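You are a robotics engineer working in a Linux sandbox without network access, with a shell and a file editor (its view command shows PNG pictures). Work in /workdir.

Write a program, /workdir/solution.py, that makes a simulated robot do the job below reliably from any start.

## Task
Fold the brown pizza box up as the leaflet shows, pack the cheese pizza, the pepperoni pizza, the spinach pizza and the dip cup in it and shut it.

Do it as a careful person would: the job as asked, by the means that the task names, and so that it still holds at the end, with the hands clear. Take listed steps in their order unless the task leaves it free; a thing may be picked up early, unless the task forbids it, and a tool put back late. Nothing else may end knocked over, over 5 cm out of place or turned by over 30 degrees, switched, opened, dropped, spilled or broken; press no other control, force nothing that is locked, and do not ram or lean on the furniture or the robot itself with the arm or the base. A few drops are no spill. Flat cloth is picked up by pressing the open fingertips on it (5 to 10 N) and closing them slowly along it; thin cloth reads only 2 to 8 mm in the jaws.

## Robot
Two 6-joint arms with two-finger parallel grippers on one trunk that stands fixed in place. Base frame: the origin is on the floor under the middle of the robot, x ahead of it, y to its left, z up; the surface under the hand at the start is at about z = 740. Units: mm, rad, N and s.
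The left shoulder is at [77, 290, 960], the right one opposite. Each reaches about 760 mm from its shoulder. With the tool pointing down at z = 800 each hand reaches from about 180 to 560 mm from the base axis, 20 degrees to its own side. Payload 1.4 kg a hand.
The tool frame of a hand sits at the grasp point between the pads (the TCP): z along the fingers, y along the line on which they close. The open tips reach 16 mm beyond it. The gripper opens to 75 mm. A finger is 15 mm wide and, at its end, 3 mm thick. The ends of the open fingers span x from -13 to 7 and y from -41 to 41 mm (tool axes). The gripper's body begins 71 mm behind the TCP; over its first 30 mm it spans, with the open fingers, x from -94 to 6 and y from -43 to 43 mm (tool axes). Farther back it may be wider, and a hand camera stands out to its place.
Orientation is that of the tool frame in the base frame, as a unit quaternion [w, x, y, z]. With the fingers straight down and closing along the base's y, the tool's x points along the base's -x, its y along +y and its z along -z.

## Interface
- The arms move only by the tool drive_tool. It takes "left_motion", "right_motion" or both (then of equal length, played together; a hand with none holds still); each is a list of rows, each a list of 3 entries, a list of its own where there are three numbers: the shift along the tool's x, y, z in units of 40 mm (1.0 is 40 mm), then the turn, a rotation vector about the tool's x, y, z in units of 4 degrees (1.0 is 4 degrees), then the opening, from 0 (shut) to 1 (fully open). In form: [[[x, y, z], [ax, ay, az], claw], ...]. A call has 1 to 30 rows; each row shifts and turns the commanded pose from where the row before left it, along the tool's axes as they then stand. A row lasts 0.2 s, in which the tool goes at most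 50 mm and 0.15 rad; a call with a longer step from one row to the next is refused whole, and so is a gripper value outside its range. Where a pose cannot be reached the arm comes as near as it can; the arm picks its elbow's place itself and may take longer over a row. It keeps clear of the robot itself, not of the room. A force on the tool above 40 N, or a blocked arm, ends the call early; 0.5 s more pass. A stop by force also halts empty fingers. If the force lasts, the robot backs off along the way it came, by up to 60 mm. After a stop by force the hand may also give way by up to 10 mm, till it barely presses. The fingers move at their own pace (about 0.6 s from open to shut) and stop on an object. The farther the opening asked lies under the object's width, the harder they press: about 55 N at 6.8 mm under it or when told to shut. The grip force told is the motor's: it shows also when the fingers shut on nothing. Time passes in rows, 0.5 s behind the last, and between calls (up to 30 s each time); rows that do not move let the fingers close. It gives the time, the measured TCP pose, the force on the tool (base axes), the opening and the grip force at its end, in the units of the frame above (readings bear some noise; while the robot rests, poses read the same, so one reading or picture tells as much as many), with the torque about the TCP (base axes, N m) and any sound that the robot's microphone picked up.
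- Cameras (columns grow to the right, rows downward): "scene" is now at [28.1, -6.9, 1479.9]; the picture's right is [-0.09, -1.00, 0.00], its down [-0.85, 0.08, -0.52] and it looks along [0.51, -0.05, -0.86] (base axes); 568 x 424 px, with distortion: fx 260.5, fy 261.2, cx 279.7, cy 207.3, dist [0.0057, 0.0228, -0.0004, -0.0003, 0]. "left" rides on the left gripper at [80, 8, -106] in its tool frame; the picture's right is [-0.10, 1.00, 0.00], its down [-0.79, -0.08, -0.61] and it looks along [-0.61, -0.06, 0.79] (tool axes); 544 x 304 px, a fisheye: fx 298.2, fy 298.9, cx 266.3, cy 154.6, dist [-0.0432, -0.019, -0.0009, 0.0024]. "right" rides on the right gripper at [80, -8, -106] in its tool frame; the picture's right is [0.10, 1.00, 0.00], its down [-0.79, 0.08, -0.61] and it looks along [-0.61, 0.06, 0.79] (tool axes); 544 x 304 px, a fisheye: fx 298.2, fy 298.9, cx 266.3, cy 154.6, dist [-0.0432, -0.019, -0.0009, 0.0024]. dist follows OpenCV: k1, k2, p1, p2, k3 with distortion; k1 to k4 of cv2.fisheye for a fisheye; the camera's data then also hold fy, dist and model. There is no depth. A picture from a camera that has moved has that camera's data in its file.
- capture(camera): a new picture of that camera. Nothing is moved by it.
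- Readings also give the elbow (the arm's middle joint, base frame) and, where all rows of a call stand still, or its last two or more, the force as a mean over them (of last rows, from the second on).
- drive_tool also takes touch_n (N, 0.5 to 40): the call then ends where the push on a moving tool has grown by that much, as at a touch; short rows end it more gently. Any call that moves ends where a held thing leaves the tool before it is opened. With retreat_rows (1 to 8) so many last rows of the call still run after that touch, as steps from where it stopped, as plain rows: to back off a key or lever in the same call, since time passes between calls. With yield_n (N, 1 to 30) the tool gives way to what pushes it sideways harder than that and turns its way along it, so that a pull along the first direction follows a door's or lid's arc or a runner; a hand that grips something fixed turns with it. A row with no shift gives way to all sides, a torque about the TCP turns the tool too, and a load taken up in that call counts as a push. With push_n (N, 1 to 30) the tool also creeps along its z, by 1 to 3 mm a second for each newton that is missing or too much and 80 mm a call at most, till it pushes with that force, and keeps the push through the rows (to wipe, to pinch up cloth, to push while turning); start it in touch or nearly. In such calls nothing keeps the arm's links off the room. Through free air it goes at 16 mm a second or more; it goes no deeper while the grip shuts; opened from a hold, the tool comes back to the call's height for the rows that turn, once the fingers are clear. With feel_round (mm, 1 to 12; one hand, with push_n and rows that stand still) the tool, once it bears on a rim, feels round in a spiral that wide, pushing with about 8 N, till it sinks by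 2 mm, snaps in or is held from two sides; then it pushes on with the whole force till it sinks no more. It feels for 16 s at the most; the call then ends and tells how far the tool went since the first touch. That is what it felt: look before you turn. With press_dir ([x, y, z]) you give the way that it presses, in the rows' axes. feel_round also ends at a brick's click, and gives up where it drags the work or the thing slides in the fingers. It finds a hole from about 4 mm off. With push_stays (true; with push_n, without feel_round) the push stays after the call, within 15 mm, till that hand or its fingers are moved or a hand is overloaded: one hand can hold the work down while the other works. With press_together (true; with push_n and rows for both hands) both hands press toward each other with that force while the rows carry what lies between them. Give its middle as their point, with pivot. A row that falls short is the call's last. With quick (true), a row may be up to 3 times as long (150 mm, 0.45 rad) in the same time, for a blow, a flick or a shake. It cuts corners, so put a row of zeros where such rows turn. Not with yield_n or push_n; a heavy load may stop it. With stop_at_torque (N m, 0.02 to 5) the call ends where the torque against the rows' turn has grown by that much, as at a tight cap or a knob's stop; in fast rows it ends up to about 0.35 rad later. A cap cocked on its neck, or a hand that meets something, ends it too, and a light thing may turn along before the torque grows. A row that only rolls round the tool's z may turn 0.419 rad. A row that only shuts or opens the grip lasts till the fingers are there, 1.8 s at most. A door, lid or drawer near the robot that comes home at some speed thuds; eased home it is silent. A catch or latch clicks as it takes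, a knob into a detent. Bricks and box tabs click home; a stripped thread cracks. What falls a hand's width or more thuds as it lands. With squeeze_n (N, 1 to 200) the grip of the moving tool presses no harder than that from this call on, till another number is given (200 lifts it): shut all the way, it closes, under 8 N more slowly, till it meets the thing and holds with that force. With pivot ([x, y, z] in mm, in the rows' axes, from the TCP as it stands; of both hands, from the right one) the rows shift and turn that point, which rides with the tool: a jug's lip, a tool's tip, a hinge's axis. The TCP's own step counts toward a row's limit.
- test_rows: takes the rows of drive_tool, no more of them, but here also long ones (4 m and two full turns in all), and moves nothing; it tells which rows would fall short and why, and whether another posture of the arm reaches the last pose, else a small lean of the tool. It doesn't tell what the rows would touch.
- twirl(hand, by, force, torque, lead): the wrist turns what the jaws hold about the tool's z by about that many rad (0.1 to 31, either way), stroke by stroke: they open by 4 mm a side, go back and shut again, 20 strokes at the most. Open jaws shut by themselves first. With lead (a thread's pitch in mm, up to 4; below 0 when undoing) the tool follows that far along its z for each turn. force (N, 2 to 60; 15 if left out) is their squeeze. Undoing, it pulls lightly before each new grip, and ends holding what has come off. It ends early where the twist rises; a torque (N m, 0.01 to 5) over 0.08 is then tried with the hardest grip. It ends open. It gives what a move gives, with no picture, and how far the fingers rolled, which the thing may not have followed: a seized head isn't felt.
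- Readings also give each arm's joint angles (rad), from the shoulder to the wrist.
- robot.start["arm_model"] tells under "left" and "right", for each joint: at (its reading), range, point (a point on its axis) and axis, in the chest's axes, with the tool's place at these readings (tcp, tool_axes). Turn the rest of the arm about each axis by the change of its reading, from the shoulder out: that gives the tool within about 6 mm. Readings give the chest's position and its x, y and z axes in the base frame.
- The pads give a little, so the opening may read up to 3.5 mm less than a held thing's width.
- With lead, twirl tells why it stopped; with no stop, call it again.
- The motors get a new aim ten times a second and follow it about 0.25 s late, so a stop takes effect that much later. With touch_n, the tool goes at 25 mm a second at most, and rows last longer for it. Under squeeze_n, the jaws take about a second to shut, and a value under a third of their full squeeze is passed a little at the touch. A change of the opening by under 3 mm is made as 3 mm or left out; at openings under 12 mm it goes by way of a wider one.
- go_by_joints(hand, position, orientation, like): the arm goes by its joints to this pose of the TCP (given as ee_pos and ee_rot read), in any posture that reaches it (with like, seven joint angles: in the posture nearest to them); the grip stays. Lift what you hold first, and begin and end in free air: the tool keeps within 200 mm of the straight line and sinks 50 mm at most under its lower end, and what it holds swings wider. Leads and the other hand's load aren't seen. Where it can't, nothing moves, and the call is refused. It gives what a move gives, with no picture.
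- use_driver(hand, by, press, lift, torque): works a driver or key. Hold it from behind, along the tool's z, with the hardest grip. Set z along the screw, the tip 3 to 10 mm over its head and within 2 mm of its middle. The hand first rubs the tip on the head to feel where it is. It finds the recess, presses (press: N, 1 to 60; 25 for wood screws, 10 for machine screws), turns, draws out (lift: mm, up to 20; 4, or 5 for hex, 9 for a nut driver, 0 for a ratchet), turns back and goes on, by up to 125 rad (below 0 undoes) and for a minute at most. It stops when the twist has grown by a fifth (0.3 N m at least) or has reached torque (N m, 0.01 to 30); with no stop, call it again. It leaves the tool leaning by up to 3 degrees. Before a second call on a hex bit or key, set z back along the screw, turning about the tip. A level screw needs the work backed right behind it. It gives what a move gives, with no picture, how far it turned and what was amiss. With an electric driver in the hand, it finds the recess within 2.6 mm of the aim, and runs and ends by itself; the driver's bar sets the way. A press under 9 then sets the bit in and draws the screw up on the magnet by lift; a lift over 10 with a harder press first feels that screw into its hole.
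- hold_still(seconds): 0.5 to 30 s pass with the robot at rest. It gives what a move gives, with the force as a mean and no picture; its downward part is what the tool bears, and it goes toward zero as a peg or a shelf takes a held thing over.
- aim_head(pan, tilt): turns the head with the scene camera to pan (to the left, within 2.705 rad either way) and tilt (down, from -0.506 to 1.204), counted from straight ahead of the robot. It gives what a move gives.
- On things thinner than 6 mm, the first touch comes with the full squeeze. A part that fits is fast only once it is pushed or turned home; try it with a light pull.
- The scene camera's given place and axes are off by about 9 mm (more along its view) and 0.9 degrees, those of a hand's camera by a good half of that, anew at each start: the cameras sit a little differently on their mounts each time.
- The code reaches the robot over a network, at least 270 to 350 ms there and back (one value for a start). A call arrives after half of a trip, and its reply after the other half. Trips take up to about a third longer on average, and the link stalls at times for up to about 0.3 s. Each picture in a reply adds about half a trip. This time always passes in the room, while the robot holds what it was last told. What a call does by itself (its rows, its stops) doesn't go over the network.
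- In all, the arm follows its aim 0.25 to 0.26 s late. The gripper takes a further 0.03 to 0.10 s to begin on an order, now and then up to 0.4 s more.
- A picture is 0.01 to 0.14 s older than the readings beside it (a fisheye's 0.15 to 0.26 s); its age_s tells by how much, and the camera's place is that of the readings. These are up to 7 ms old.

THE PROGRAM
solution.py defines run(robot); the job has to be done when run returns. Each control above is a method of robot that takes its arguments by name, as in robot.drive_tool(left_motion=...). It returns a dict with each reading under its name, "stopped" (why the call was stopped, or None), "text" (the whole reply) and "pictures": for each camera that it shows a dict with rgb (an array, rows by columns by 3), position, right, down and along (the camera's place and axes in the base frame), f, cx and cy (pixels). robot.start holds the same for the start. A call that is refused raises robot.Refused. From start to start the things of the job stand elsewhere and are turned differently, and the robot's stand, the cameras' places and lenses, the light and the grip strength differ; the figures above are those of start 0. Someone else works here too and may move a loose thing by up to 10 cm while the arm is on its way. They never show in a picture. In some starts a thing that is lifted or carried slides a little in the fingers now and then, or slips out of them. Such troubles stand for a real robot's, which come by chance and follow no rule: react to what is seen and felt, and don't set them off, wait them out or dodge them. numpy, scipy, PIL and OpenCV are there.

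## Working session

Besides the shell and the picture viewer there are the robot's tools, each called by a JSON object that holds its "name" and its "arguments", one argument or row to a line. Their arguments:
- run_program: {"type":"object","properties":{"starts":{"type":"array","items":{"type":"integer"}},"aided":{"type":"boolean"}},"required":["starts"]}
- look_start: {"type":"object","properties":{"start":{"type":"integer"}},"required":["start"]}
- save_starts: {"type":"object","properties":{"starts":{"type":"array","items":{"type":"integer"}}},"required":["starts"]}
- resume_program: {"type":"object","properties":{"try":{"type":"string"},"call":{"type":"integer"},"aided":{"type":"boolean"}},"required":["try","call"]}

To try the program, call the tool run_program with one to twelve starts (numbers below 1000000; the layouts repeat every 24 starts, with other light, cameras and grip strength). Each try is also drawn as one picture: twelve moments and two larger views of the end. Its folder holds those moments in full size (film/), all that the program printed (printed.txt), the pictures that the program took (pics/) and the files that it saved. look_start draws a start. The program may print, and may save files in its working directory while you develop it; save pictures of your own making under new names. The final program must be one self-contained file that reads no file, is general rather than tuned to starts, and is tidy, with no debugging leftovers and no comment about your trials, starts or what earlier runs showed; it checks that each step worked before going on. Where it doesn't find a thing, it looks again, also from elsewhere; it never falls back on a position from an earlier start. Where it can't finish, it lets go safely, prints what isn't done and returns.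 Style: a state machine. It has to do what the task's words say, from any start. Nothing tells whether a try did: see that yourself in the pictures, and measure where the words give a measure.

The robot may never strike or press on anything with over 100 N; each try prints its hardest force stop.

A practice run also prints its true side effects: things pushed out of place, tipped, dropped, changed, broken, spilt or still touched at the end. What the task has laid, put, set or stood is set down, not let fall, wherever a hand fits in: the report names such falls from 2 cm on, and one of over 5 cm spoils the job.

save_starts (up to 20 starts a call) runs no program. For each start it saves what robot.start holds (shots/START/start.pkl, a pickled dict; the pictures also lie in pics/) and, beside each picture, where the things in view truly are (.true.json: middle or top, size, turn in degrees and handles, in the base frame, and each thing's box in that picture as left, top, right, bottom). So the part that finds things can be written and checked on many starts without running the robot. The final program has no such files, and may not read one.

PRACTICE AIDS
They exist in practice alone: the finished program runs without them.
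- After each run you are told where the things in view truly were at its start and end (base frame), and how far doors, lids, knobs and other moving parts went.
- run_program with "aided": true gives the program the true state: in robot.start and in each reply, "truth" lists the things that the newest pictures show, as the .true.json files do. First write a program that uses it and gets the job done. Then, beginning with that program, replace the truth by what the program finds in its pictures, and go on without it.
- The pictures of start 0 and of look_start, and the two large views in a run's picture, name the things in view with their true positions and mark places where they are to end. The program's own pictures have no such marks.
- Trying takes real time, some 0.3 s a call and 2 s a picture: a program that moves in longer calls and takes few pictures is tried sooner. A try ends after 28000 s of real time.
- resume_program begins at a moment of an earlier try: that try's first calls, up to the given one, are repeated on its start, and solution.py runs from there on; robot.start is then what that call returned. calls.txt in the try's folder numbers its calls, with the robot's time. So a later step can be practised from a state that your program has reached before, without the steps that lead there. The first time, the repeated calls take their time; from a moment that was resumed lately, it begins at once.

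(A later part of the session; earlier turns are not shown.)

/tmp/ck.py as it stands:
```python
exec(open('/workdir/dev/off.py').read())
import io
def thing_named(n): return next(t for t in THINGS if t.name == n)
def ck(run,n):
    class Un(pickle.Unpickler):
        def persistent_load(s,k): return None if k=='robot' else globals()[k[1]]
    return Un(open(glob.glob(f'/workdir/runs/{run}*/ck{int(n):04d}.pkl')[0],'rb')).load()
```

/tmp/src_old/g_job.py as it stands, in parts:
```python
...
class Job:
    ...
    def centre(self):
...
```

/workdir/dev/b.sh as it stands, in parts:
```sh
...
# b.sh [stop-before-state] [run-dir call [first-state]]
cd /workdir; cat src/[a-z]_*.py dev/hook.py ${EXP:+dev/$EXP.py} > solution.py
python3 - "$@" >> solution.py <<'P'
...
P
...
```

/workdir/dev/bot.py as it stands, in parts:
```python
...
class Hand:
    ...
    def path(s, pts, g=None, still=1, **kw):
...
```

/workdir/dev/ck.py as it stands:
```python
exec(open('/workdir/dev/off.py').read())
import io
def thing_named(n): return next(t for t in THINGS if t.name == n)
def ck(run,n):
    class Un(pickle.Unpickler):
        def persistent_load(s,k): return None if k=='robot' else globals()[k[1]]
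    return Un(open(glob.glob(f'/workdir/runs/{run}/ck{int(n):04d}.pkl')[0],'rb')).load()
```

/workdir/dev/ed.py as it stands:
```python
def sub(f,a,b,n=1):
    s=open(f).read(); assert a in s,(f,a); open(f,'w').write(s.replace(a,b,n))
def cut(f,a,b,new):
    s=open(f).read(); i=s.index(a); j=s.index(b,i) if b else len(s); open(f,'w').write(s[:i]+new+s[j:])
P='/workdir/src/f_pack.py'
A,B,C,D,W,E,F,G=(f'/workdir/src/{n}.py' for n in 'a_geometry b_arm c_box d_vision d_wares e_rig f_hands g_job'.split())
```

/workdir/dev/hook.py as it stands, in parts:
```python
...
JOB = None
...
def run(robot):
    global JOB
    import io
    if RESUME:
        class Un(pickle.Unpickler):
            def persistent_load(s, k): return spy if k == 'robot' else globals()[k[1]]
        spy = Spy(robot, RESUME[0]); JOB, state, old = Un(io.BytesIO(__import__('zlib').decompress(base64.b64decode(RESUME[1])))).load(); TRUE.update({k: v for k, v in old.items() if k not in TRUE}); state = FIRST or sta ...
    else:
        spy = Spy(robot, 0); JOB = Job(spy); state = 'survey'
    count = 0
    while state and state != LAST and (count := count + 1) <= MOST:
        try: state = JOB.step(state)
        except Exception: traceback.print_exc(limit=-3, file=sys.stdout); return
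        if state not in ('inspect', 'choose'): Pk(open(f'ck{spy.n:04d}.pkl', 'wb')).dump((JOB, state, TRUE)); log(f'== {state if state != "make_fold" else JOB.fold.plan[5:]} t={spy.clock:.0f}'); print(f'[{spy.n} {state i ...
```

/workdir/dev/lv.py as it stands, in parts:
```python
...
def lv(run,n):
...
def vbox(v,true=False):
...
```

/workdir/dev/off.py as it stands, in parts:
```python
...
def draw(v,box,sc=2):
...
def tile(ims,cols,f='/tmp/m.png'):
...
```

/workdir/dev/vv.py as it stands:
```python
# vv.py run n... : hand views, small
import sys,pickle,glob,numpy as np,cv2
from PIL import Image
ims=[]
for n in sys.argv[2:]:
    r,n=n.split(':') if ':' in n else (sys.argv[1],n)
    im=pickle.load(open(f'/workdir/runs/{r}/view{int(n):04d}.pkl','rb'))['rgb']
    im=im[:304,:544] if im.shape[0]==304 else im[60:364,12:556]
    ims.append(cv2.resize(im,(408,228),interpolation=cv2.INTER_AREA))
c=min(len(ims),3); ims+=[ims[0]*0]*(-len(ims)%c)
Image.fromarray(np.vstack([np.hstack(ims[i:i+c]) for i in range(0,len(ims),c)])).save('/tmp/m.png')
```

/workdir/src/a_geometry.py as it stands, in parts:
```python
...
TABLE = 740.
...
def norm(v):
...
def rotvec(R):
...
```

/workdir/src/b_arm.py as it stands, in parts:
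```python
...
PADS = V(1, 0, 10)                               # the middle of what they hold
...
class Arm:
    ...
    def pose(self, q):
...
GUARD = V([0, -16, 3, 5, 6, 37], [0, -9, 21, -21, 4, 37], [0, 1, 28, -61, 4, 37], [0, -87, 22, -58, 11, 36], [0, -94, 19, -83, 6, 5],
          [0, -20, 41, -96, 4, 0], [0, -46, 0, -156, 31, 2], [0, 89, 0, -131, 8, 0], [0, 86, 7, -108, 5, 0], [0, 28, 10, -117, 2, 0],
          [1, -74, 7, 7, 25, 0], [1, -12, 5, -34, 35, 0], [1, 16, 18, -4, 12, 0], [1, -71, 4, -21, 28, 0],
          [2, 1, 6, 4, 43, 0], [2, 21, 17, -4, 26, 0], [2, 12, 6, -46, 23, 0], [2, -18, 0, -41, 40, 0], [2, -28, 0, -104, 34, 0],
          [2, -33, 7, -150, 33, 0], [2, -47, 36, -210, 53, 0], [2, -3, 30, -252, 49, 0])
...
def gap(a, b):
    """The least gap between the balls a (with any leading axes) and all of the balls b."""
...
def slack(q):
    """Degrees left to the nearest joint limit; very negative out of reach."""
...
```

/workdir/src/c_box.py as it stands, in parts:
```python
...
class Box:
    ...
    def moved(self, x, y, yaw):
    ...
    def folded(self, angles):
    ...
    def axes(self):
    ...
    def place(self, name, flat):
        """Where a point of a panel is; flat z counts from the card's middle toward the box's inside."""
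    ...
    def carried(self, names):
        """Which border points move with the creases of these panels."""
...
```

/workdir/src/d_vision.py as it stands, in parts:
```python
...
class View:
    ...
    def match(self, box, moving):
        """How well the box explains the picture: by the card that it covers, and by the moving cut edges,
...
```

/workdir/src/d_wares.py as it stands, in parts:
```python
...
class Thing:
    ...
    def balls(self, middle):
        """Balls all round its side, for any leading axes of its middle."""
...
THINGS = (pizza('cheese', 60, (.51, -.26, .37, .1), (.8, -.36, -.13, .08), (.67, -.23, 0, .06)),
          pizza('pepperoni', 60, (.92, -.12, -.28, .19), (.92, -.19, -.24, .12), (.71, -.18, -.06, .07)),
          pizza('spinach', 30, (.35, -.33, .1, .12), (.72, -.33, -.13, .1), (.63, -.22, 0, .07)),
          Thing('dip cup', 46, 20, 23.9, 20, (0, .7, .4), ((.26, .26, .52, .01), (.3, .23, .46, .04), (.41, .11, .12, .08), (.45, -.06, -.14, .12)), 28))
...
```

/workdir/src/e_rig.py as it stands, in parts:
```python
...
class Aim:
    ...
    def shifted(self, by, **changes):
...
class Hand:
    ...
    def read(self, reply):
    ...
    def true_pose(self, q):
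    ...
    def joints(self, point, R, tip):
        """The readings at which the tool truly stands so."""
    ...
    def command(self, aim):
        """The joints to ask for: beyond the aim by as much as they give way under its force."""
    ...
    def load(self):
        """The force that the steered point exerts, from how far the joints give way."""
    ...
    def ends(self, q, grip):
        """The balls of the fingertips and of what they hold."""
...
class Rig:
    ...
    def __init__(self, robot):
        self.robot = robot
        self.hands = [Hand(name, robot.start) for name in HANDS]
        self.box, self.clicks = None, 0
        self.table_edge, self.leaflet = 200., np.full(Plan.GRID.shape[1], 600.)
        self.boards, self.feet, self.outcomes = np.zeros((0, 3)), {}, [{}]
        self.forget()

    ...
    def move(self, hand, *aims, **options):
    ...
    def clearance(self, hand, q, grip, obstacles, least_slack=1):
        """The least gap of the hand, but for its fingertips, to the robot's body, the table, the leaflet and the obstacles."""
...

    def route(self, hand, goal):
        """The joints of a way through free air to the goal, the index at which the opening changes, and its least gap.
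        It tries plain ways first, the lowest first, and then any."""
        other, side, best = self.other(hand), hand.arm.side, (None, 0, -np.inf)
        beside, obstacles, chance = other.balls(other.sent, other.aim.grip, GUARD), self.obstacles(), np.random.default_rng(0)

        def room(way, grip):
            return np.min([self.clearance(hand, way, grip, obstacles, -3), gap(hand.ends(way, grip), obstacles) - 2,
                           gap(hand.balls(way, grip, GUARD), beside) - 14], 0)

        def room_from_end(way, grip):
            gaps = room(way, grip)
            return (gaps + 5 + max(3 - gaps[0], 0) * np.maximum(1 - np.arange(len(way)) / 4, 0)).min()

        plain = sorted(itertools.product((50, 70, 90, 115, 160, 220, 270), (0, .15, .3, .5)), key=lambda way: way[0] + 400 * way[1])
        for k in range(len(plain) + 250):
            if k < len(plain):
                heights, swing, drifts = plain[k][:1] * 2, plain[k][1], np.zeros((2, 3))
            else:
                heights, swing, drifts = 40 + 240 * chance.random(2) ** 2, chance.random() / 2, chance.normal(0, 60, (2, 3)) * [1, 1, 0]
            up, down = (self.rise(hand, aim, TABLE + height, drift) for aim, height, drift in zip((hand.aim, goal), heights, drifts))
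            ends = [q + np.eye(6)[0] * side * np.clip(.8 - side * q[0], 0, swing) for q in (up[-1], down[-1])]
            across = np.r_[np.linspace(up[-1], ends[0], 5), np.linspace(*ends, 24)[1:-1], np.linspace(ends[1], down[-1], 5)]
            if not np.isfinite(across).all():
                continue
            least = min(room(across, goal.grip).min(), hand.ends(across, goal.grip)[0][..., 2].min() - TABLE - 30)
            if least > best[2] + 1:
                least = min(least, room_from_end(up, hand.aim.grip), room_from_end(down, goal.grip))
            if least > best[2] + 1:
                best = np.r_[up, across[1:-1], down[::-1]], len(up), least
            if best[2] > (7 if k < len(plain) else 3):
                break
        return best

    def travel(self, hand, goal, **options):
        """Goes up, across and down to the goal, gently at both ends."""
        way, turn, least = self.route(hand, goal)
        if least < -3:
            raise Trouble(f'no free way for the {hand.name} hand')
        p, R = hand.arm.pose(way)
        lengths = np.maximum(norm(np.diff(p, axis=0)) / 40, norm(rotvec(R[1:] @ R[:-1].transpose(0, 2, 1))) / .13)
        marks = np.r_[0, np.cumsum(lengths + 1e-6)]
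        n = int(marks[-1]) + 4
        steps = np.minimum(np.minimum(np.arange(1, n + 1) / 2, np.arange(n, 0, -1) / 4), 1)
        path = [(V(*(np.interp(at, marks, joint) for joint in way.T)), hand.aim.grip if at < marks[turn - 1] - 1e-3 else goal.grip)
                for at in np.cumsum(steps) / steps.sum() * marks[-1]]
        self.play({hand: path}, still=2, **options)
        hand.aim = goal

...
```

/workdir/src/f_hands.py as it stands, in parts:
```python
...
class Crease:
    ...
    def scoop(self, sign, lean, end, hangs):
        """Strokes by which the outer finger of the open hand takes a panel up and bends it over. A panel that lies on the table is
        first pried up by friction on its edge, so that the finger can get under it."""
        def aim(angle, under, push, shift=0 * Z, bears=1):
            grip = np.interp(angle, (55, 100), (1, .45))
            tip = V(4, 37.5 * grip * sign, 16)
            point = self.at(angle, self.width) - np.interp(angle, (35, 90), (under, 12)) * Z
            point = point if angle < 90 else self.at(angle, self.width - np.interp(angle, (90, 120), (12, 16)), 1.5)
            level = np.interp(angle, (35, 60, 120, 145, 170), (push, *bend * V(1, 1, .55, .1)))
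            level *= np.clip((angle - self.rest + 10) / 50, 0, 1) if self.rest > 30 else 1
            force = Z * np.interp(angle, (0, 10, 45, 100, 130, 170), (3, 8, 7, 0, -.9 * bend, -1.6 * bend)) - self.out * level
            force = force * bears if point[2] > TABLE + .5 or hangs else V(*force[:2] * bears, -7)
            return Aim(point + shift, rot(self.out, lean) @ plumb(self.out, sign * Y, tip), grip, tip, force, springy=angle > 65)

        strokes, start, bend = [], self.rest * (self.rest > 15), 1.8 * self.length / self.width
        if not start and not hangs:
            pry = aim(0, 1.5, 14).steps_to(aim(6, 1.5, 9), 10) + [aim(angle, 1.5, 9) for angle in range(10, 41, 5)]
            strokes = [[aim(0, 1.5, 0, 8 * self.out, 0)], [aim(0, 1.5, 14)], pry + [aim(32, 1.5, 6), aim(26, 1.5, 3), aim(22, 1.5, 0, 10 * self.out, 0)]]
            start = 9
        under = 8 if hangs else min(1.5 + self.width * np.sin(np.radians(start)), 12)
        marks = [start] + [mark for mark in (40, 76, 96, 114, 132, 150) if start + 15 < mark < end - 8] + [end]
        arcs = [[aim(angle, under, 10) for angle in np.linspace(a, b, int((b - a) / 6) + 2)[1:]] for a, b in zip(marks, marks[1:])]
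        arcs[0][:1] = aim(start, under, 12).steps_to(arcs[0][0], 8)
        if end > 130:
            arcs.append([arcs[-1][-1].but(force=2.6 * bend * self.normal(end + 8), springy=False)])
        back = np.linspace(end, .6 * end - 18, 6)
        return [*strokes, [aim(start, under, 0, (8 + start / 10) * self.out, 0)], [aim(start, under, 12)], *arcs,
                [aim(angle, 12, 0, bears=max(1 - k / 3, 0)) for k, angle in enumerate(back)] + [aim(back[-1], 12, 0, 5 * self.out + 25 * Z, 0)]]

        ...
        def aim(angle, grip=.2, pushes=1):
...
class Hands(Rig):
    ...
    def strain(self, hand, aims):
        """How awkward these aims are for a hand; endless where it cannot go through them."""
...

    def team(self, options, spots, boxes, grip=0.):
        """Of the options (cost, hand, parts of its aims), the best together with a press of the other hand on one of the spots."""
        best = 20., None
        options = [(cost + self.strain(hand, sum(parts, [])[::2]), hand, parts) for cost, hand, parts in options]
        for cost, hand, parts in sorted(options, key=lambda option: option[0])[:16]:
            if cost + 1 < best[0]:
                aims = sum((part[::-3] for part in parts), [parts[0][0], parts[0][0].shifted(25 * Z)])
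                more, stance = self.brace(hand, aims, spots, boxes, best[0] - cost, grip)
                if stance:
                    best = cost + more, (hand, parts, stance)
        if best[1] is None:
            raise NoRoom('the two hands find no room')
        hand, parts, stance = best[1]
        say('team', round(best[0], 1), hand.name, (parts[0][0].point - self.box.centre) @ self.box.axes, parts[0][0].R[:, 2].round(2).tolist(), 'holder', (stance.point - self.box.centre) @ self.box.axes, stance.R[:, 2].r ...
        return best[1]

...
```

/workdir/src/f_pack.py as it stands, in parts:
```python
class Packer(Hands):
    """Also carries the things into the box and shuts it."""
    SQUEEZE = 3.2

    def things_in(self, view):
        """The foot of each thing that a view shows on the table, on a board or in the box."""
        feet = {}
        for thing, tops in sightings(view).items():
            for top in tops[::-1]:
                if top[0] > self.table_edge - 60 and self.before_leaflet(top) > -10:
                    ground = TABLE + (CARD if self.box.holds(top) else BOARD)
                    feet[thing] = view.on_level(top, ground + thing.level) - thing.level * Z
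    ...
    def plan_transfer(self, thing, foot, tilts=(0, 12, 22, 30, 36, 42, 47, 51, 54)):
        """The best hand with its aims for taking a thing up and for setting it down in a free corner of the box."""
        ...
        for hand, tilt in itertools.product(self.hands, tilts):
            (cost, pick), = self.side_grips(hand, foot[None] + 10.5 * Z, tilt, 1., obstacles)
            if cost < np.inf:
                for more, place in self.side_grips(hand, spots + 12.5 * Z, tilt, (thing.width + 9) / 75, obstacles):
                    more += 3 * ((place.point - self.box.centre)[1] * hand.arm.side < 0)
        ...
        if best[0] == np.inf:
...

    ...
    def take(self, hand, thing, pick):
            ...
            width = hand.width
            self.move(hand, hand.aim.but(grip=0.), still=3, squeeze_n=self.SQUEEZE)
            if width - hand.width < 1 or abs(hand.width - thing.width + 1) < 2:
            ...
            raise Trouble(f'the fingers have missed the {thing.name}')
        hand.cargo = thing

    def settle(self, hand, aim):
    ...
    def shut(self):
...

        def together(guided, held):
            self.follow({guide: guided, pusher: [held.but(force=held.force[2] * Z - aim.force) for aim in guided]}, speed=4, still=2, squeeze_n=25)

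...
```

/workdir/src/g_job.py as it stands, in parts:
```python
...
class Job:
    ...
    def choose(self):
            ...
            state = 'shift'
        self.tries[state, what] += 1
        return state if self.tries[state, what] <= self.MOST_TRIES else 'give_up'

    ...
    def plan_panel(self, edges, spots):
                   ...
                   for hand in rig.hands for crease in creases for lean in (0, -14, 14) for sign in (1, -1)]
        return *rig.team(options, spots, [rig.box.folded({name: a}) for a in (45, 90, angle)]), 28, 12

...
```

```bash
cd /workdir; cat > /tmp/h.py <<'E'
import glob,re,sys,numpy as np
def nums(s): return [float(x) for x in re.findall(r'-?\d+\.?\d*',s)]
R=[]
for f in sum((glob.glob(f'/workdir/runs/{r}_start*/detail.txt') for r in sys.argv[1:]),[]):
    for l in open(f):
        m=re.match(r'#(\d+) bend (.) aim (\[.*?\]) off (\[.*?\]) f (\[.*?\]) load (\[.*?\]) F (\[.*?\])',l)
        if m and nums(m[5])[2]<=-24: R.append((np.linalg.norm(nums(m[7])),nums(m[7])[2],nums(m[6])[2],np.linalg.norm(nums(m[5])[:2]),f[14:25],m[1],m[7]))
R.sort(reverse=True); a=np.array([r[:4] for r in R]); print(len(a),np.percentile(a,[5,50,95],axis=0).round(1))
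for r in R[:8]: print(np.round(r[:4],1),*r[4:])
E
python3 /tmp/h.py 074 076; grep -B6 -m1 "withdraw" runs/076_start5/detail.txt | tail -1 >/dev/null; awk -F'[# ]' '$2>=158 && $2<=168' runs/076_start5/detail.txt | grep " l " | cut -c1-200 | head -5
```

```text
473 [[ 22.7  22.4 -28.8   0. ]
 [ 26.   25.5 -26.4   2.2]
 [ 29.8  28.7 -22.7   8.9]]
[ 35.5  34.7 -19.6   0. ] 074_start21 383 [-5.9 -4.7 34.7]
[ 34.   32.2 -19.1   5.7] 074_start21 389 [-9.8 -4.5 32.2]
[ 33.9  32.  -26.1   5.7] 076_start2/ 149 [-9.7  5.7 32. ]
[ 33.6  31.2 -18.6   6. ] 074_start21 387 [-10.7  -6.3  31.2]
[ 33.5  31.  -19.1   5.7] 074_start21 393 [-10.5  -7.2  31. ]
[ 33.4  31.  -19.3   4.6] 074_start21 391 [-10.5  -6.7  31. ]
[ 33.3  32.  -20.8   0. ] 074_start21 379 [-5.7 -7.4 32. ]
[ 33.1  31.5 -19.5   2.2] 074_start21 397 [-7.4 -7.  31.5]
#158 bend l aim [-35.  -60.    4.9] off [-1.5  3.9 -3.5] f [  0.   0. -28.] load [  0.6   0.  -28.1] F [-1.6  0.9 23.5] w 0.0 
#160 bend l aim [-35.  -60.    4.9] off [ 0.3  5.2 -2.8] f [  8.4   0.  -28. ] load [  7.1   0.2 -26.9] F [-8.5  0.3 24.9] w 0.0 
#162 bend l aim [-31.4 -59.6   9.6] off [0. 0. 0.] f [0. 0. 0.] load [0. 0. 0.] F [-1.4 -0.3  6.3] w 0.0 
#163 withdraw l aim [-50.8 -53.5  38.1] off [ 0.5  2.8 -7.5] f [0. 0. 0.] load [-5.2  0.7  6.9] F [ 2.  -5.7 -4.1] w 15.1 
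```

```bash
cd /workdir; python3 - <<'E'
import sys; sys.path.insert(0,'dev')
from ed import *
cut(F,"            pry = aim(0, 1.5, 14)","            start = 9",'''            pry = [aim(angle, 1.5, 26) for angle in range(5, 36, 5)] + [aim(30, 1.5, 12), aim(25, 1.5, 4), aim(22, 1.5, 0, 10 * self.out, 0)]
            strokes = [[aim(0, 1.5, 0, 8 * self.out, 0)], [aim(0, 1.5, 6), aim(0, 1.5, 22)], pry]
''')
sub(F,"first pried up by friction on its edge, so that","first pried up by a hard push on its edge, so that")
sub(F,"[(cost + self.strain(hand, sum(parts, [])[::2]), hand, parts) for cost, hand, parts in options]","[(cost + self.strain(hand, sum(parts, [])[::2]) + self.variety(), hand, parts) for cost, hand, parts in options]")
sub(F,'''    def team(self,''','''    def variety(self):
        """A little chance in the costs, so that a step that has failed is tried in another way."""
        return self.chance.random() * min(self.failures, 3)

    def team(self,''')
sub(E,"self.box, self.clicks = None, 0","self.box, self.clicks, self.failures, self.chance = None, 0, 0, np.random.default_rng(0)")
sub(G,'''        self.tries[state, what] += 1
''','''        rig.failures = self.tries[state, what]
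        self.tries[state, what] += 1
''')
sub(G,"for a in (45, 90, angle)]), 28, 12","for a in (45, 90, angle)]), 27, 12")
sub('dev/hook.py',"JOB.rig.__dict__.setdefault('clicks', 0)","[JOB.rig.__dict__.setdefault(*kv) for kv in dict(failures=0, chance=np.random.default_rng(0)).items()]")
E
PEEK=2 CHEAT=1 MOST=14 dev/b.sh "" 074_start5 420
```

```text
(no output)
```

{"name": "resume_program", "arguments": {
  "try": "074_start5",
  "call": 420,
  "aided": true
}}

```text
start 5: the program ran to its end; ended at 1524 s after 165 calls; force stops 0; side effects: mini cheese was dropped, not set down; cheese pizza was let fall 6 cm into its place; picture: runs/079_start5/film.png
truly, at the start (base frame, mm): brown pizza box middle [475.0, -179.0, 741.0], turned -4.0 degrees; cheese pizza middle [622.0, 470.0, 760.0], turned -140.0 degrees; brown pizza box inside top [475.0, -178.0, 743.0], turned -4.0 degrees; pepperoni pizza middle [465.0, -477.0, 760.0], turned -20.0 degrees; spinach pizza middle [686.0, 393.0, 760.0], turned -60.0 degrees; dip cup middle [552.0, -427.0, 762.0], turned -60.0 degrees; brown pizza box left front ear middle [350.0, -293.0, 741.0], turned to -0.0 degrees (shut 90.0, open 0.0); brown pizza box left side middle [359.0, -170.0, 741.0], turned to 0.0 degrees (shut 90.0, open 0.0); brown pizza box left lid wing middle [388.0, 68.0, 741.0], turned to 0.0 degrees (shut 90.0, open 0.0); brown pizza box left back ear middle [369.0, -51.0, 741.0], turned to 0.0 degrees (shut 90.0, open 0.0); brown pizza box front wall middle [465.0, -300.0, 741.0], turned to -0.0 degrees (shut 90.0, open 0.0); brown pizza box wall top middle [463.0, -327.0, 741.0], turned to -0.0 degrees (shut 90.0, open 0.0); brown pizza box inner wall middle [461.0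, -354.0, 741.0], turned to 0.0 degrees (shut 90.0, open 0.0); brown pizza box lid middle [493.0, 56.0, 741.0], turned to 0.0 degrees (shut 90.0, open 0.0); brown pizza box back wall middle [484.0, -59.0, 741.0], turned to -0.0 degrees (shut 90.0, open 0.0); brown pizza box lid flap middle [502.0, 167.0, 741.0], turned to 0.0 degrees (shut 90.0, open 0.0)
truly, at the end (base frame, mm): brown pizza box middle [432.0, -83.0, 742.0], turned 0.0 degrees; cheese pizza middle [622.0, 314.0, 748.0], turned -154.0 degrees; brown pizza box inside top [432.0, -81.0, 743.0], turned 0.0 degrees; pepperoni pizza middle [465.0, -477.0, 760.0], turned -20.0 degrees; spinach pizza middle [686.0, 393.0, 760.0], turned -60.0 degrees; dip cup middle [552.0, -427.0, 762.0], turned -60.0 degrees; serving board middle [509.0, -452.0, 746.0], turned -60.0 degrees; brown pizza box lid flap middle [434.0, 253.0, 759.0], turned to 64.1 degrees (shut 90.0, open 0.0); serving board middle [654.0, 431.0, 746.0], turned -140.0 degrees; brown pizza box wall top middle [432.0, -176.0, 790.0], turned to 90.0 degrees (shut 90.0, open 0.0); brown pizza box front wall middle [432.0, -180.0, 766.0], turned to 89.4 degrees (shut 90.0, open 0.0); brown pizza box left lid wing middle [350.0, 157.0, 760.0], turned to 103.5 degrees (shut 90.0, open 0.0); brown pizza box inner wall middle [432.0, -172.0, 766.0], turned to 89.1 degrees (shut 90.0, open 0.0)
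truly, parts that move: brown pizza box left front ear turns from 90 (shut) to 0 (open) degrees: -0 at the start, -0 to 89.6 on the way, 89.6 at the end; brown pizza box left side turns from 90 (shut) to 0 (open) degrees: 0 at the start, 0 to 90.4 on the way, 90.3 at the end; brown pizza box left lid wing turns from 90 (shut) to 0 (open) degrees: 0 at the start, 0 to 172 on the way, 103.5 at the end; brown pizza box left back ear turns from 90 (shut) to 0 (open) degrees: 0 at the start, 0 to 90.1 on the way, 90 at the end; brown pizza box front wall turns from 90 (shut) to 0 (open) degrees: -0 at the start, -0 to 89.4 on the way, 89.4 at the end; brown pizza box wall top turns from 90 (shut) to 0 (open) degrees: -0 at the start, -0 to 90.1 on the way, 90 at the end; brown pizza box inner wall turns from 90 (shut) to 0 (open) degrees: 0 at the start, 0 to 89.1 on the way, 89.1 at the end; brown pizza box lid turns from 90 (shut) to 0 (open) degrees: 0 at the start, 0 to 0.2 on the way, 0 at the end
got 103/104
[468 wing] got 0/104
[505 flap] got 68/64
[545 shift] [566 pack] pack: a move ended early: stopped in row 9 (left hand): the held thing left the tool; the commanded pose is now the measured one
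```

```bash
cd /workdir; awk -F'[# ]' '$2>=566' runs/079_start5/detail.txt | grep -v "fit \|whereab" | cut -c1-220; tail -22 runs/079_start5/calls.txt | cut -c1-200; ls runs/079_start5/view* | tail -5
```

```text
#566 place [424. -84. 740.] 0 3 322.0 764.0 {'chee': [612.0, 462.0, 752.0], 'pepp': [458.0, -472.0, 752.0], 'spin': [675.0, 390.0, 752.0], 'dip ': [539.0, -422.0, 752.0]}
#566 == pack t=1485
#566 transfer cheese pizza 4.2 left 30 [41.  41.  15.5] [-0.8 -0.2 -0.5] [-0.3  0.8 -0.5]
#568 look_from l aim [151.  537.1  93.1] off [-1.3  1.8 -0.3] f [0. 0. 0.] load [ 0.9 -0.5 -0.3] F [0.1 0.5 1.9] w 75.0 
#569 disc cheese pizza 1.0 20.3 8.8
#569 disc green 0.0
#569 seen cheese pizza [612.2 469.  752. ] moved 6.462291986430958 [622.  470.  751.5]
#570 take l aim [167.5 548.6  54.8] off [-2.6  1.7 -0.7] f [0. 0. 0.] load [ 1.2 -0.4 -0.5] F [-8.6 -2.5  0.5] w 75.0 
#571 settle l aim [184.2 553.6  26.5] off [-2.8  1.5 -0.6] f [0. 0. 0.] load [ 1.3 -0.3 -0.8] F [-7.5 -2.5  1.6] w 75.0 
#572 settle l aim [185.9 552.8  23.1] off [-1.8  1.  -0.6] f [0. 0. 0.] load [ 1.  -0.2 -0.4] F [-10.3  -3.1   1.4] w 75.0 
#573 width TRUE [432. -83.   0.] 0 {'wall top': 90, 'front wall': 89}
#574 take l aim [185.9 552.8  23.1] off [-0.2  1.1 -0.8] f [0. 0. 0.] load [-0.2 -0.4  1. ] F [3.  1.8 2.3] w 48.2 
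#575 take l aim [185.9 552.8  23.1] off [-0.1  1.3 -0.6] f [0. 0. 0.] load [ 0.  -0.4  0.8] F [1.5 0.9 2.3] w 48.2 
#575 width 48.2
#576 width TRUE [432. -83.   0.] 0 {}
#577 transfer l aim [185.9 552.8  43.1] off [-1.8  1.1 -6.3] f [0. 0. 0.] load [-3.4 -1.5  8. ] F [ 0.3  0.2 -2.9] w 48.2 
#579 withdraw l aim [169.2 318.   93.3] off [ 1.7  0.4 -1.4] f [0. 0. 0.] load [-1.4  0.2  2.5] F [ 8.4 -0.8 -0.3] w 41.7 
#582 withdraw r aim [-122.5 -468.1  236.5] off [-0.4 -0.9  1. ] f [0. 0. 0.] load [ 0.   0.4 -0.4] F [-4.2  4.6 -2.7] w 75.0 
#585 place [424. -84. 740.] 0 3 322.0 764.0 {'chee': [600.0, 305.0, 752.0], 'pepp': [458.0, -472.0, 752.0], 'spin': [675.0, 390.0, 752.0], 'dip ': [539.0, -422.0, 752.0]}
564 1480.0 s drive_tool
565 1484.7 s drive_tool
566 1485.1 s capture
567 1489.9 s drive_tool
568 1491.3 s drive_tool
569 1491.7 s capture
570 1494.2 s drive_tool
571 1496.4 s drive_tool
572 1498.1 s drive_tool
573 1498.5 s capture
574 1501.6 s drive_tool
575 1503.3 s drive_tool
576 1503.7 s capture
577 1505.8 s drive_tool
578 1509.1 s drive_tool
579 1511.8 s drive_tool
580 1516.1 s drive_tool
581 1517.2 s go_by_joints
582 1519.7 s drive_tool
583 1521.8 s drive_tool
584 1522.9 s go_by_joints
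585 1523.2 s capture
runs/079_start5/view0566.pkl
runs/079_start5/view0569.pkl
runs/079_start5/view0573.pkl
runs/079_start5/view0576.pkl
runs/079_start5/view0585.pkl
```

```bash
cd /workdir; python3 - <<'E'
import pickle,cv2,numpy as np
L=[pickle.load(open(f'runs/079_start5/view{n:04d}.pkl','rb'))['rgb'] for n in (573,576)]+[pickle.load(open(f'runs/074_start14/view{n:04d}.pkl','rb'))['rgb'] for n in (598,615)]
L=[cv2.resize(x[60:260,122:422],None,fx=2,fy=2,interpolation=cv2.INTER_CUBIC) for x in L]
cv2.imwrite('/tmp/m.png',np.r_[np.concatenate(L[:2],1),np.concatenate(L[2:],1)][...,::-1])
E
```

```text
(no output)
```

View /tmp/m.png

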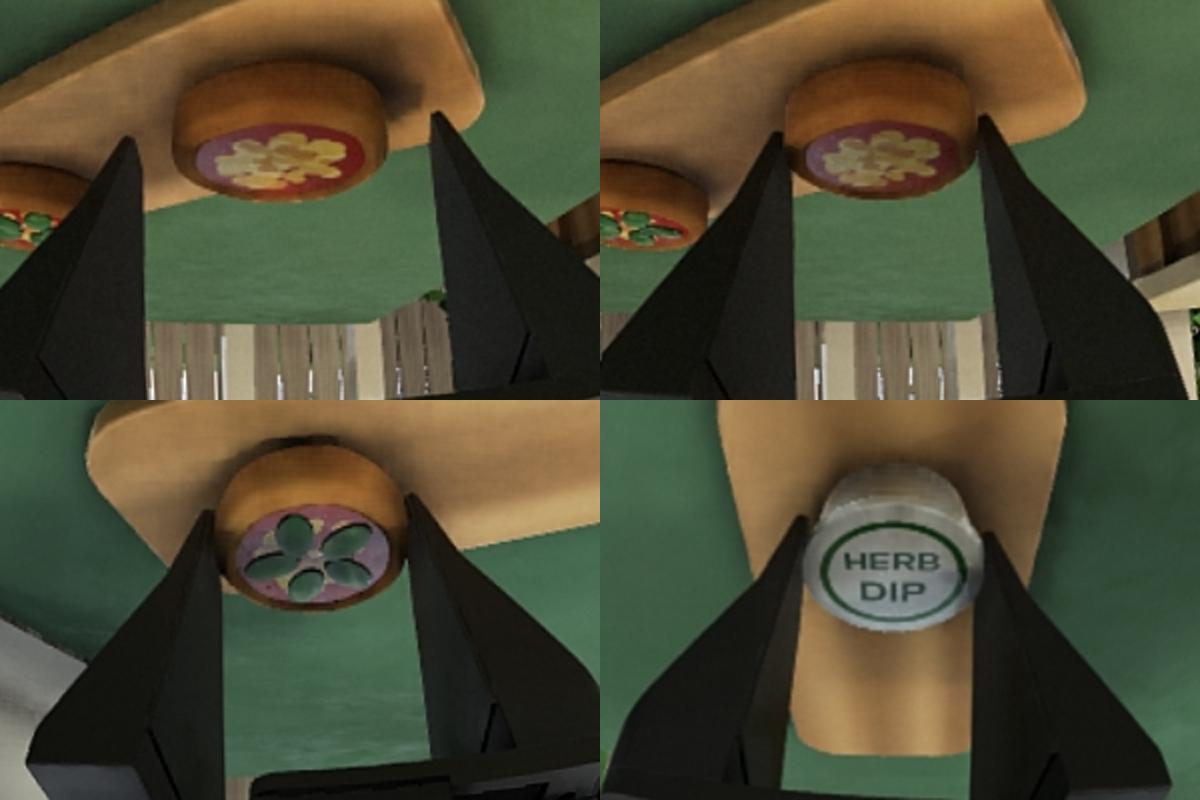

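```bash
cd /workdir; python3 - <<'E'
import sys; sys.path.insert(0,'dev')
from ed import *
cut(E,"    def route(self","        plain = sorted(",'''    def room(self, hand, q, grip, obstacles):
        """The least gap of the hand, with its fingertips and what they hold, to the obstacles and to the other arm."""
        other = self.other(hand)
        return np.min([self.clearance(hand, q, grip, obstacles, -3), gap(hand.ends(q, grip), obstacles) - 2,
                       gap(hand.balls(q, grip, GUARD), other.balls(other.sent, other.aim.grip, GUARD)) - 14], 0)

    def route(self, hand, goal):
        """The joints of a way through free air to the goal, the index at which the opening changes, and its least gap.
        It tries plain ways first, the lowest first, and then any."""
        side, obstacles, chance, best = hand.arm.side, self.obstacles(), np.random.default_rng(0), (None, 0, -np.inf)

        def room_from_end(way, grip):
            gaps = self.room(hand, way, grip, obstacles)
            return (gaps + 5 + max(3 - gaps[0], 0) * np.maximum(1 - np.arange(len(way)) / 4, 0)).min()

''')
sub(E,"least = min(room(across, goal.grip).min(),","least = min(self.room(hand, across, goal.grip, obstacles).min(),")
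sub(E,'''    def travel(self, hand, goal, **options):
        """Goes up, across and down to the goal, gently at both ends."""''','''    def lowered(self, hand, way):
        """The same way, but no higher than need be, so that a thing that slips out of the fingers does not fall far."""
        p, R = hand.arm.pose(np.concatenate([np.linspace(a, b, 3, endpoint=False) for a, b in zip(way, way[1:])] + [way[-1:]]))
        drops = np.arange(0, 120, 4)
        q = np.nan_to_num(hand.arm.joints(p[:, None] - drops[:, None] * Z, R[:, None]))
        free = (self.room(hand, q, 0, self.obstacles()) > 9) & (hand.ends(q, 0)[0][..., 2].min(-1) > TABLE + 32) & (slack(q) > 2)
        drop = drops[np.maximum(free.cumprod(1).sum(1) - 1, 0)]
        drop[[0, -1]] = 0
        drop = (drop + cdist(p[:, :2], p[:, :2]) * 1.5 + abs(np.arange(len(p))[:, None] - np.arange(len(p))) * .3 + p[:, 2:] - p[:, 2]).min(1)
        return hand.arm.joints(p - np.maximum(drop, 0)[:, None] * Z, R)

    def travel(self, hand, goal, **options):
        """Goes up, across and down to the goal, gently at both ends, and slowly and low with a thing in the fingers."""''')
sub(E,'''        p, R = hand.arm.pose(way)
        lengths = np.maximum(norm(np.diff(p, axis=0)) / 40, norm(rotvec(R[1:] @ R[:-1].transpose(0, 2, 1))) / .13)
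''','''        way, pace = (self.lowered(hand, way), .45) if hand.cargo else (way, 1)
        p, R = hand.arm.pose(way)
        lengths = np.maximum(norm(np.diff(p, axis=0)) / 40, norm(rotvec(R[1:] @ R[:-1].transpose(0, 2, 1))) / .13) / pace
''')
s=open(P).read()
s=s.replace("10.5 * Z","self.HOLD * Z").replace("12.5 * Z","(self.HOLD + 2) * Z").replace("    SQUEEZE = 3.2\n","    HOLD = 9.       # how high over its foot a thing is held\n").replace("squeeze_n=self.SQUEEZE","squeeze_n=3.2")
s=s.replace("        hand.cargo = thing\n","        self.move(hand, hand.aim, still=2, squeeze_n=5)\n        say('width', hand.width)\n        hand.cargo = thing\n")
open(P,'w').write(s)
E
PEEK=2 CHEAT=1 dev/b.sh; cat > /tmp/t1.py <<'E'
exec(open('/workdir/dev/ck.py').read())
job,st,T=ck('079_start5',566); rig=job.rig; JOB=job
def say(*a): pass
th=THINGS[0]; foot=rig.feet.pop(th); hand,pick,place=rig.plan_transfer(th,foot); hand.aim=pick.shifted(20*Z,grip=0.); hand.sent=hand.command(hand.aim); hand.cargo=th
import time; t=time.time(); way,_,least=rig.route(hand,place.shifted(25*Z,grip=0.)); w=rig.lowered(hand,way); print(time.time()-t,least)
p,R=hand.true_pose(w); P_=p+R@PADS; print(np.c_[P_[:,:2],P_[:,2]-TABLE-9,rig.room(hand,w,0,rig.obstacles())][::4].round().astype(int).tolist())
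E
python3 /tmp/t1.py
```

```text
2.7024683952331543 12.431719254602907
[[612, 462, 32, 18], [612, 462, 30, 16], [612, 462, 28, 14], [612, 462, 27, 13], [612, 462, 27, 13], [614, 446, 27, 12], [619, 412, 31, 11], [621, 379, 38, 12], [622, 346, 26, 12], [620, 313, 26, 24], [617, 281, 26, 45], [612, 249, 26, 50], [606, 218, 26, 50], [598, 187, 26, 50], [588, 157, 26, 49], [577, 128, 26, 39], [564, 99, 26, 27], [550, 72, 26, 14], [535, 46, 42, 11], [518, 20, 66, 12], [500, -4, 66, 12], [481, -26, 59, 11], [466, -42, 27, 18], [466, -42, 27, 18], [466, -42, 27, 18], [466, -43, 28, 18], [466, -43, 30, 18]]
```

```bash
cd /workdir; PEEK=2 CHEAT=1 dev/b.sh "" 079_start5 566
```

```text
(no output)
```

{"name": "resume_program", "arguments": {
  "try": "079_start5",
  "call": 566,
  "aided": true
}}

```text
start 5: the program ran to its end; ended at 2034 s after 204 calls; force stops 0; side effects: none; picture: runs/080_start5/film.png
truly, at the start (base frame, mm): brown pizza box middle [475.0, -179.0, 741.0], turned -4.0 degrees; cheese pizza middle [622.0, 470.0, 760.0], turned -140.0 degrees; brown pizza box inside top [475.0, -178.0, 743.0], turned -4.0 degrees; pepperoni pizza middle [465.0, -477.0, 760.0], turned -20.0 degrees; spinach pizza middle [686.0, 393.0, 760.0], turned -60.0 degrees; dip cup middle [552.0, -427.0, 762.0], turned -60.0 degrees; brown pizza box left front ear middle [350.0, -293.0, 741.0], turned to -0.0 degrees (shut 90.0, open 0.0); brown pizza box left side middle [359.0, -170.0, 741.0], turned to 0.0 degrees (shut 90.0, open 0.0); brown pizza box left lid wing middle [388.0, 68.0, 741.0], turned to 0.0 degrees (shut 90.0, open 0.0); brown pizza box left back ear middle [369.0, -51.0, 741.0], turned to 0.0 degrees (shut 90.0,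 open 0.0); brown pizza box front wall middle [465.0, -300.0, 741.0], turned to -0.0 degrees (shut 90.0, open 0.0); brown pizza box wall top middle [463.0, -327.0, 741.0], turned to -0.0 degrees (shut 90.0, open 0.0); brown pizza box inner wall middle [461.0, -354.0, 741.0], turned to 0.0 degrees (shut 90.0, open 0.0); brown pizza box lid middle [493.0, 56.0, 741.0], turned to 0.0 degrees (shut 90.0, open 0.0); brown pizza box back wall middle [484.0, -59.0, 741.0], turned to -0.0 degrees (shut 90.0, open 0.0); brown pizza box lid flap middle [502.0, 167.0, 741.0], turned to 0.0 degrees (shut 90.0, open 0.0)
truly, at the end (base frame, mm): brown pizza box middle [426.0, -84.0, 741.0], turned 0.0 degrees; cheese pizza middle [468.0, -40.0, 751.0], turned -137.0 degrees; brown pizza box inside top [426.0, -83.0, 743.0], turned 0.0 degrees; pepperoni pizza middle [382.0, -120.0, 751.0], turned 51.0 degrees; spinach pizza middle [383.0, -42.0, 751.0], turned 178.0 degrees; dip cup middle [467.0, -123.0, 753.0], turned -22.0 degrees; serving board middle [509.0, -452.0, 746.0], turned -60.0 degrees; serving board middle [654.0, 431.0, 746.0], turned -140.0 degrees; brown pizza box wall top middle [425.0, -178.0, 790.0], turned to 90.0 degrees (shut 90.0, open 0.0); brown pizza box front wall middle [425.0, -181.0, 766.0], turned to 89.4 degrees (shut 90.0, open 0.0); brown pizza box inner wall middle [425.0, -174.0, 766.0], turned to 89.2 degrees (shut 90.0, open 0.0)
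truly, parts that move: brown pizza box left front ear turns from 90 (shut) to 0 (open) degrees: -0 at the start, -0 to 89.6 on the way, 89.6 at the end; brown pizza box left side turns from 90 (shut) to 0 (open) degrees: 0 at the start, 0 to 90.4 on the way, 90.3 at the end; brown pizza box left lid wing turns from 90 (shut) to 0 (open) degrees: 0 at the start, 0 to 172 on the way, 102.9 at the end; brown pizza box left back ear turns from 90 (shut) to 0 (open) degrees: 0 at the start, 0 to 90.1 on the way, 89.4 at the end; brown pizza box front wall turns from 90 (shut) to 0 (open) degrees: -0 at the start, -0 to 89.4 on the way, 89.4 at the end; brown pizza box wall top turns from 90 (shut) to 0 (open) degrees: -0 at the start, -0 to 90.1 on the way, 90 at the end; brown pizza box inner wall turns from 90 (shut) to 0 (open) degrees: 0 at the start, 0 to 89.2 on the way, 89.2 at the end; brown pizza box lid turns from 90 (shut) to 0 (open) degrees: 0 at the start, 0 to 91.7 on the way, 50.2 at the end
[586 pack] [605 pack] [625 pack] [643 lid] got 36/40 14/8
[679 shut] got 55/46 41/51 91/19
[714 flap] [714 make_room] [714 shift] [734 flap] got 20/19
[764 give_up] Not finished: the flap is not folded, nothing is packed and the box is not shut
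[770 None]
```

```bash
cd /workdir; awk -F'[# ]' '$2>=679 && $2<=714' runs/080_start5/detail.txt | grep -v "fit \|whereab\|place " | sed "s/\[ */[/g; s/  */ /g; s/\. / /g; s/\.\]/]/g; s/ \]/]/g; s/ aim / /; s/'//g; s/ F \[[^]]*\]//; s/-0 /0 /g; s/together//" | cut -c1-170; python3 dev/vv.py 080_start5 $(ls runs/080_start5/view* | sed 's/.*view0*//; s/.pkl//' | awk '$1>683 && $1<708' | head -6)
```

```text
#679 got 36/40 14/8
#679 TRUE [432 -82 0] 0 {back wall: 40, far back ear: 85, lid: 8}
#679 == shut t=1786
#683 shut l [0 186 72.3] off [-7 3.1 -1.2] f [0 0 0] load [4.4 -10.3 -2.5] w 65.8 
#683 shut r [0 -100.4 36] off [-2.3 -1.1 -1.5] f [0 0 0] load [0.9 0.1 1.2] w 66.9 
#685 shut l [0 44 65.5] off [-4 -0.8 3.8] f [0 -1 -3.8] load [1.4 -4.9 -11.6] w 65.8 
#685 shut r [0 -100.4 36] off [-0.4 -0.7 -0.3] f [0 1 0] load [0.7 2 -1] w 66.9 
#685 slope 160.49366680335177
#686 shut l [0 44 61.5] off [-4.2 -0.4 3.4] f [0 -1 -3.8] load [1.6 -4.4 -10.2] w 65.8 
#686 slope 164.71113163256035
#686 slope 164.71113163256035
#686 slope 164.71113163256035
#687 shut r [0 -121.4 62] off [-1.7 1.3 -2.2] f [0 0 0] load [-0.2 -1.7 5.1] w 66.9 
#688 beside TRUE [432 -82 0] 0 {back wall: 90, far back ear: 90, lid: 74}
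#689  r [0 -82.4 62] off [0 4 3.3] f [0 6 0] load [0.6 5 -2.2] w 66.9 
#689  l [0 44 61.5] off [-4.6 1.5 -0.5] f [0 -6 -3.8] load [0.5 -6.5 -5] w 65.8 
#690 tuck TRUE [432 -70 1] 0 {back wall: 87, lid: 85}
#690 slope 168.24370363559188
#691  r [0 -83.4 53] off [-0.7 4.3 4.9] f [0 6 0] load [1.2 5.4 -4.2] w 66.9 
#691  l [0 42.3 58] off [-5.1 2.2 -2.1] f [0 -6 -9] load [0 -7.5 -13.2] w 65.8 
#692 down TRUE [432 -70 1] 0 {flap: 44, lid: 88}
#692 slope 173.92095144180166
#693  r [0 -83.4 53] off [12.3 10.7 5.4] f [0 6 0] load [-2 2.3 -0.9] w 66.9 
#693  l [0 42.3 58] off [-6.4 3.4 -3.7] f [0 -6 -9] load [0.2 -6.9 -11.2] w 65.8 
#694 rub TRUE [430 -68 0] 0 {flap: 25, lid: 90}
#694 slope 175.48619704852186
#695  r [0 -108.4 57] off [-2.6 0.7 -1.2] f [0 0 0] load [0.6 -1 2.9] w 67.2 
#695  l [0 42.3 58] off [-5.9 5.4 -4.5] f [0 0 -9] load [-0.2 -1.5 -11.4] w 66.1 
#696 free TRUE [430 -68 0] 0 {flap: 27}
#696 slope 176.26852782855647 True
#697 shut r [0 -69.4 90.5] off [-1.2 1.8 -0.5] f [0 0 0] load [0.3 -1.5 3.7] w 67.2 
#698 press_down r [0 -69.4 50.5] off [-4.4 -1 1.7] f [0 0 -4] load [1.2 1.1 -8.2] w 67.2 
#699 press TRUE [430 -68 0] 0 {flap: 1, lid: 92}
#701 shut l [0 105.6 100] off [0.5 4.4 -2.1] f [0 0 0] load [-0.2 -5.5 -5.6] w 65.8 
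#702 let_up r [0 -69.4 80.5] off [0.1 0.9 -3.3] f [0 0 0] load [-0.2 -1.5 5.8] w 67.2 
#713 look_from r [-57.3 60.4 231.9] off [0.5 -2.3 -2.6] f [0 0 0] load [0.4 0.6 2.7] w 75.0 
#714 got 55/46 41/51 91/19
#714 TRUE [430 -68 0] 0 {flap: 19, back wall: 46, far back ear: 86, lid: 51}
#714 == flap t=1886
#714 == make_room t=1886
#714 team 4.2 right [-30 88 251.1] [0.26, 0.19, -0.95] holder [-20 255 3] [0.25, -0.0, -0.97]
#714 == shift t=1886
```

View /tmp/m.png

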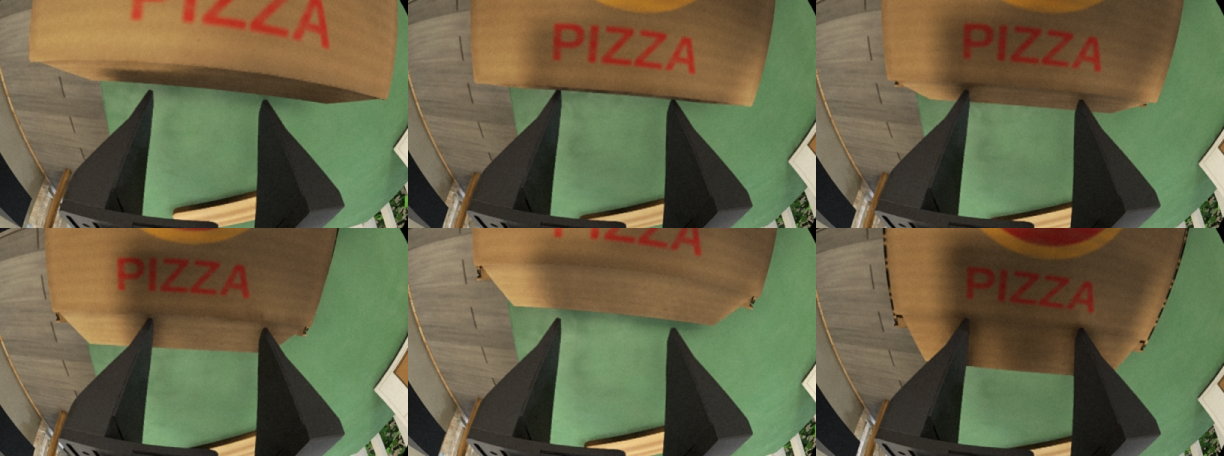

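```bash
cd /workdir; cat > /tmp/t2.py <<'E'
exec(open('/workdir/dev/lv.py').read().split("if __name__")[0])
import time
ims=[]
for n in (688,690,692,694,696,699):
    v=lv('080_start5',n); b=vbox(v); t=time.time(); out=b.axes[:,1]; moving=b.carried(['back wall'])
    def mk(s,f,d): return b.moved(*(b.centre+d*out)[:2],b.yaw).folded({'back wall':90,'lid':s-90,'flap':f})
    S=[(v.match(mk(s,f,d),moving),s,f,d) for s in range(152,181,3) for f in (10,25,45,65,95) for d in range(-8,21,4)]
    S.sort(reverse=True); T=v.d['true']; print(n,round(T['back wall']+T['lid']),round(T['flap']),(v.d['pose'][:2]-b.centre[:2]).round(),[(round(x[0]),*x[1:]) for x in S[:4]],[(round(x[0]),*x[1:]) for x in S if x[2]==95][:1],round(time.time()-t,1))
    ims.append(draw(v,mk(*S[0][1:]),1))
tile(ims,3)
E
python3 /tmp/t2.py
```

```text
688 164 64 [ 5. -0.] [(1278, 155, 65, 12), (1270, 158, 65, 8), (1263, 152, 65, 16), (1262, 158, 45, 20)] [(1196, 155, 95, -4)] 1.1
690 172 64 [ 5. 12.] [(1114, 170, 65, 20), (1071, 170, 95, 20), (1070, 173, 65, 16), (1068, 170, 95, 16)] [(1071, 170, 95, 20)] 1.2
692 175 44 [ 5. 12.] [(1066, 176, 45, 16), (1031, 176, 95, 8), (1031, 176, 65, 8), (1027, 176, 45, 12)] [(1031, 176, 95, 8)] 1.2
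694 177 25 [ 3. 14.] [(1069, 176, 45, 8), (1069, 173, 45, 16), (1069, 176, 25, 20), (1068, 179, 25, 16)] [(1063, 179, 95, 0)] 1.1
696 177 27 [ 3. 14.] [(880, 176, 25, 20), (875, 179, 10, 20), (870, 179, 25, 12), (840, 173, 45, 12)] [(818, 179, 95, -4)] 1.1
699 179 1 [ 3. 14.] [(1151, 179, 25, -4), (1149, 179, 10, 8), (1143, 179, 10, 12), (1142, 176, 10, 20)] [(1120, 179, 95, -8)] 1.2
```

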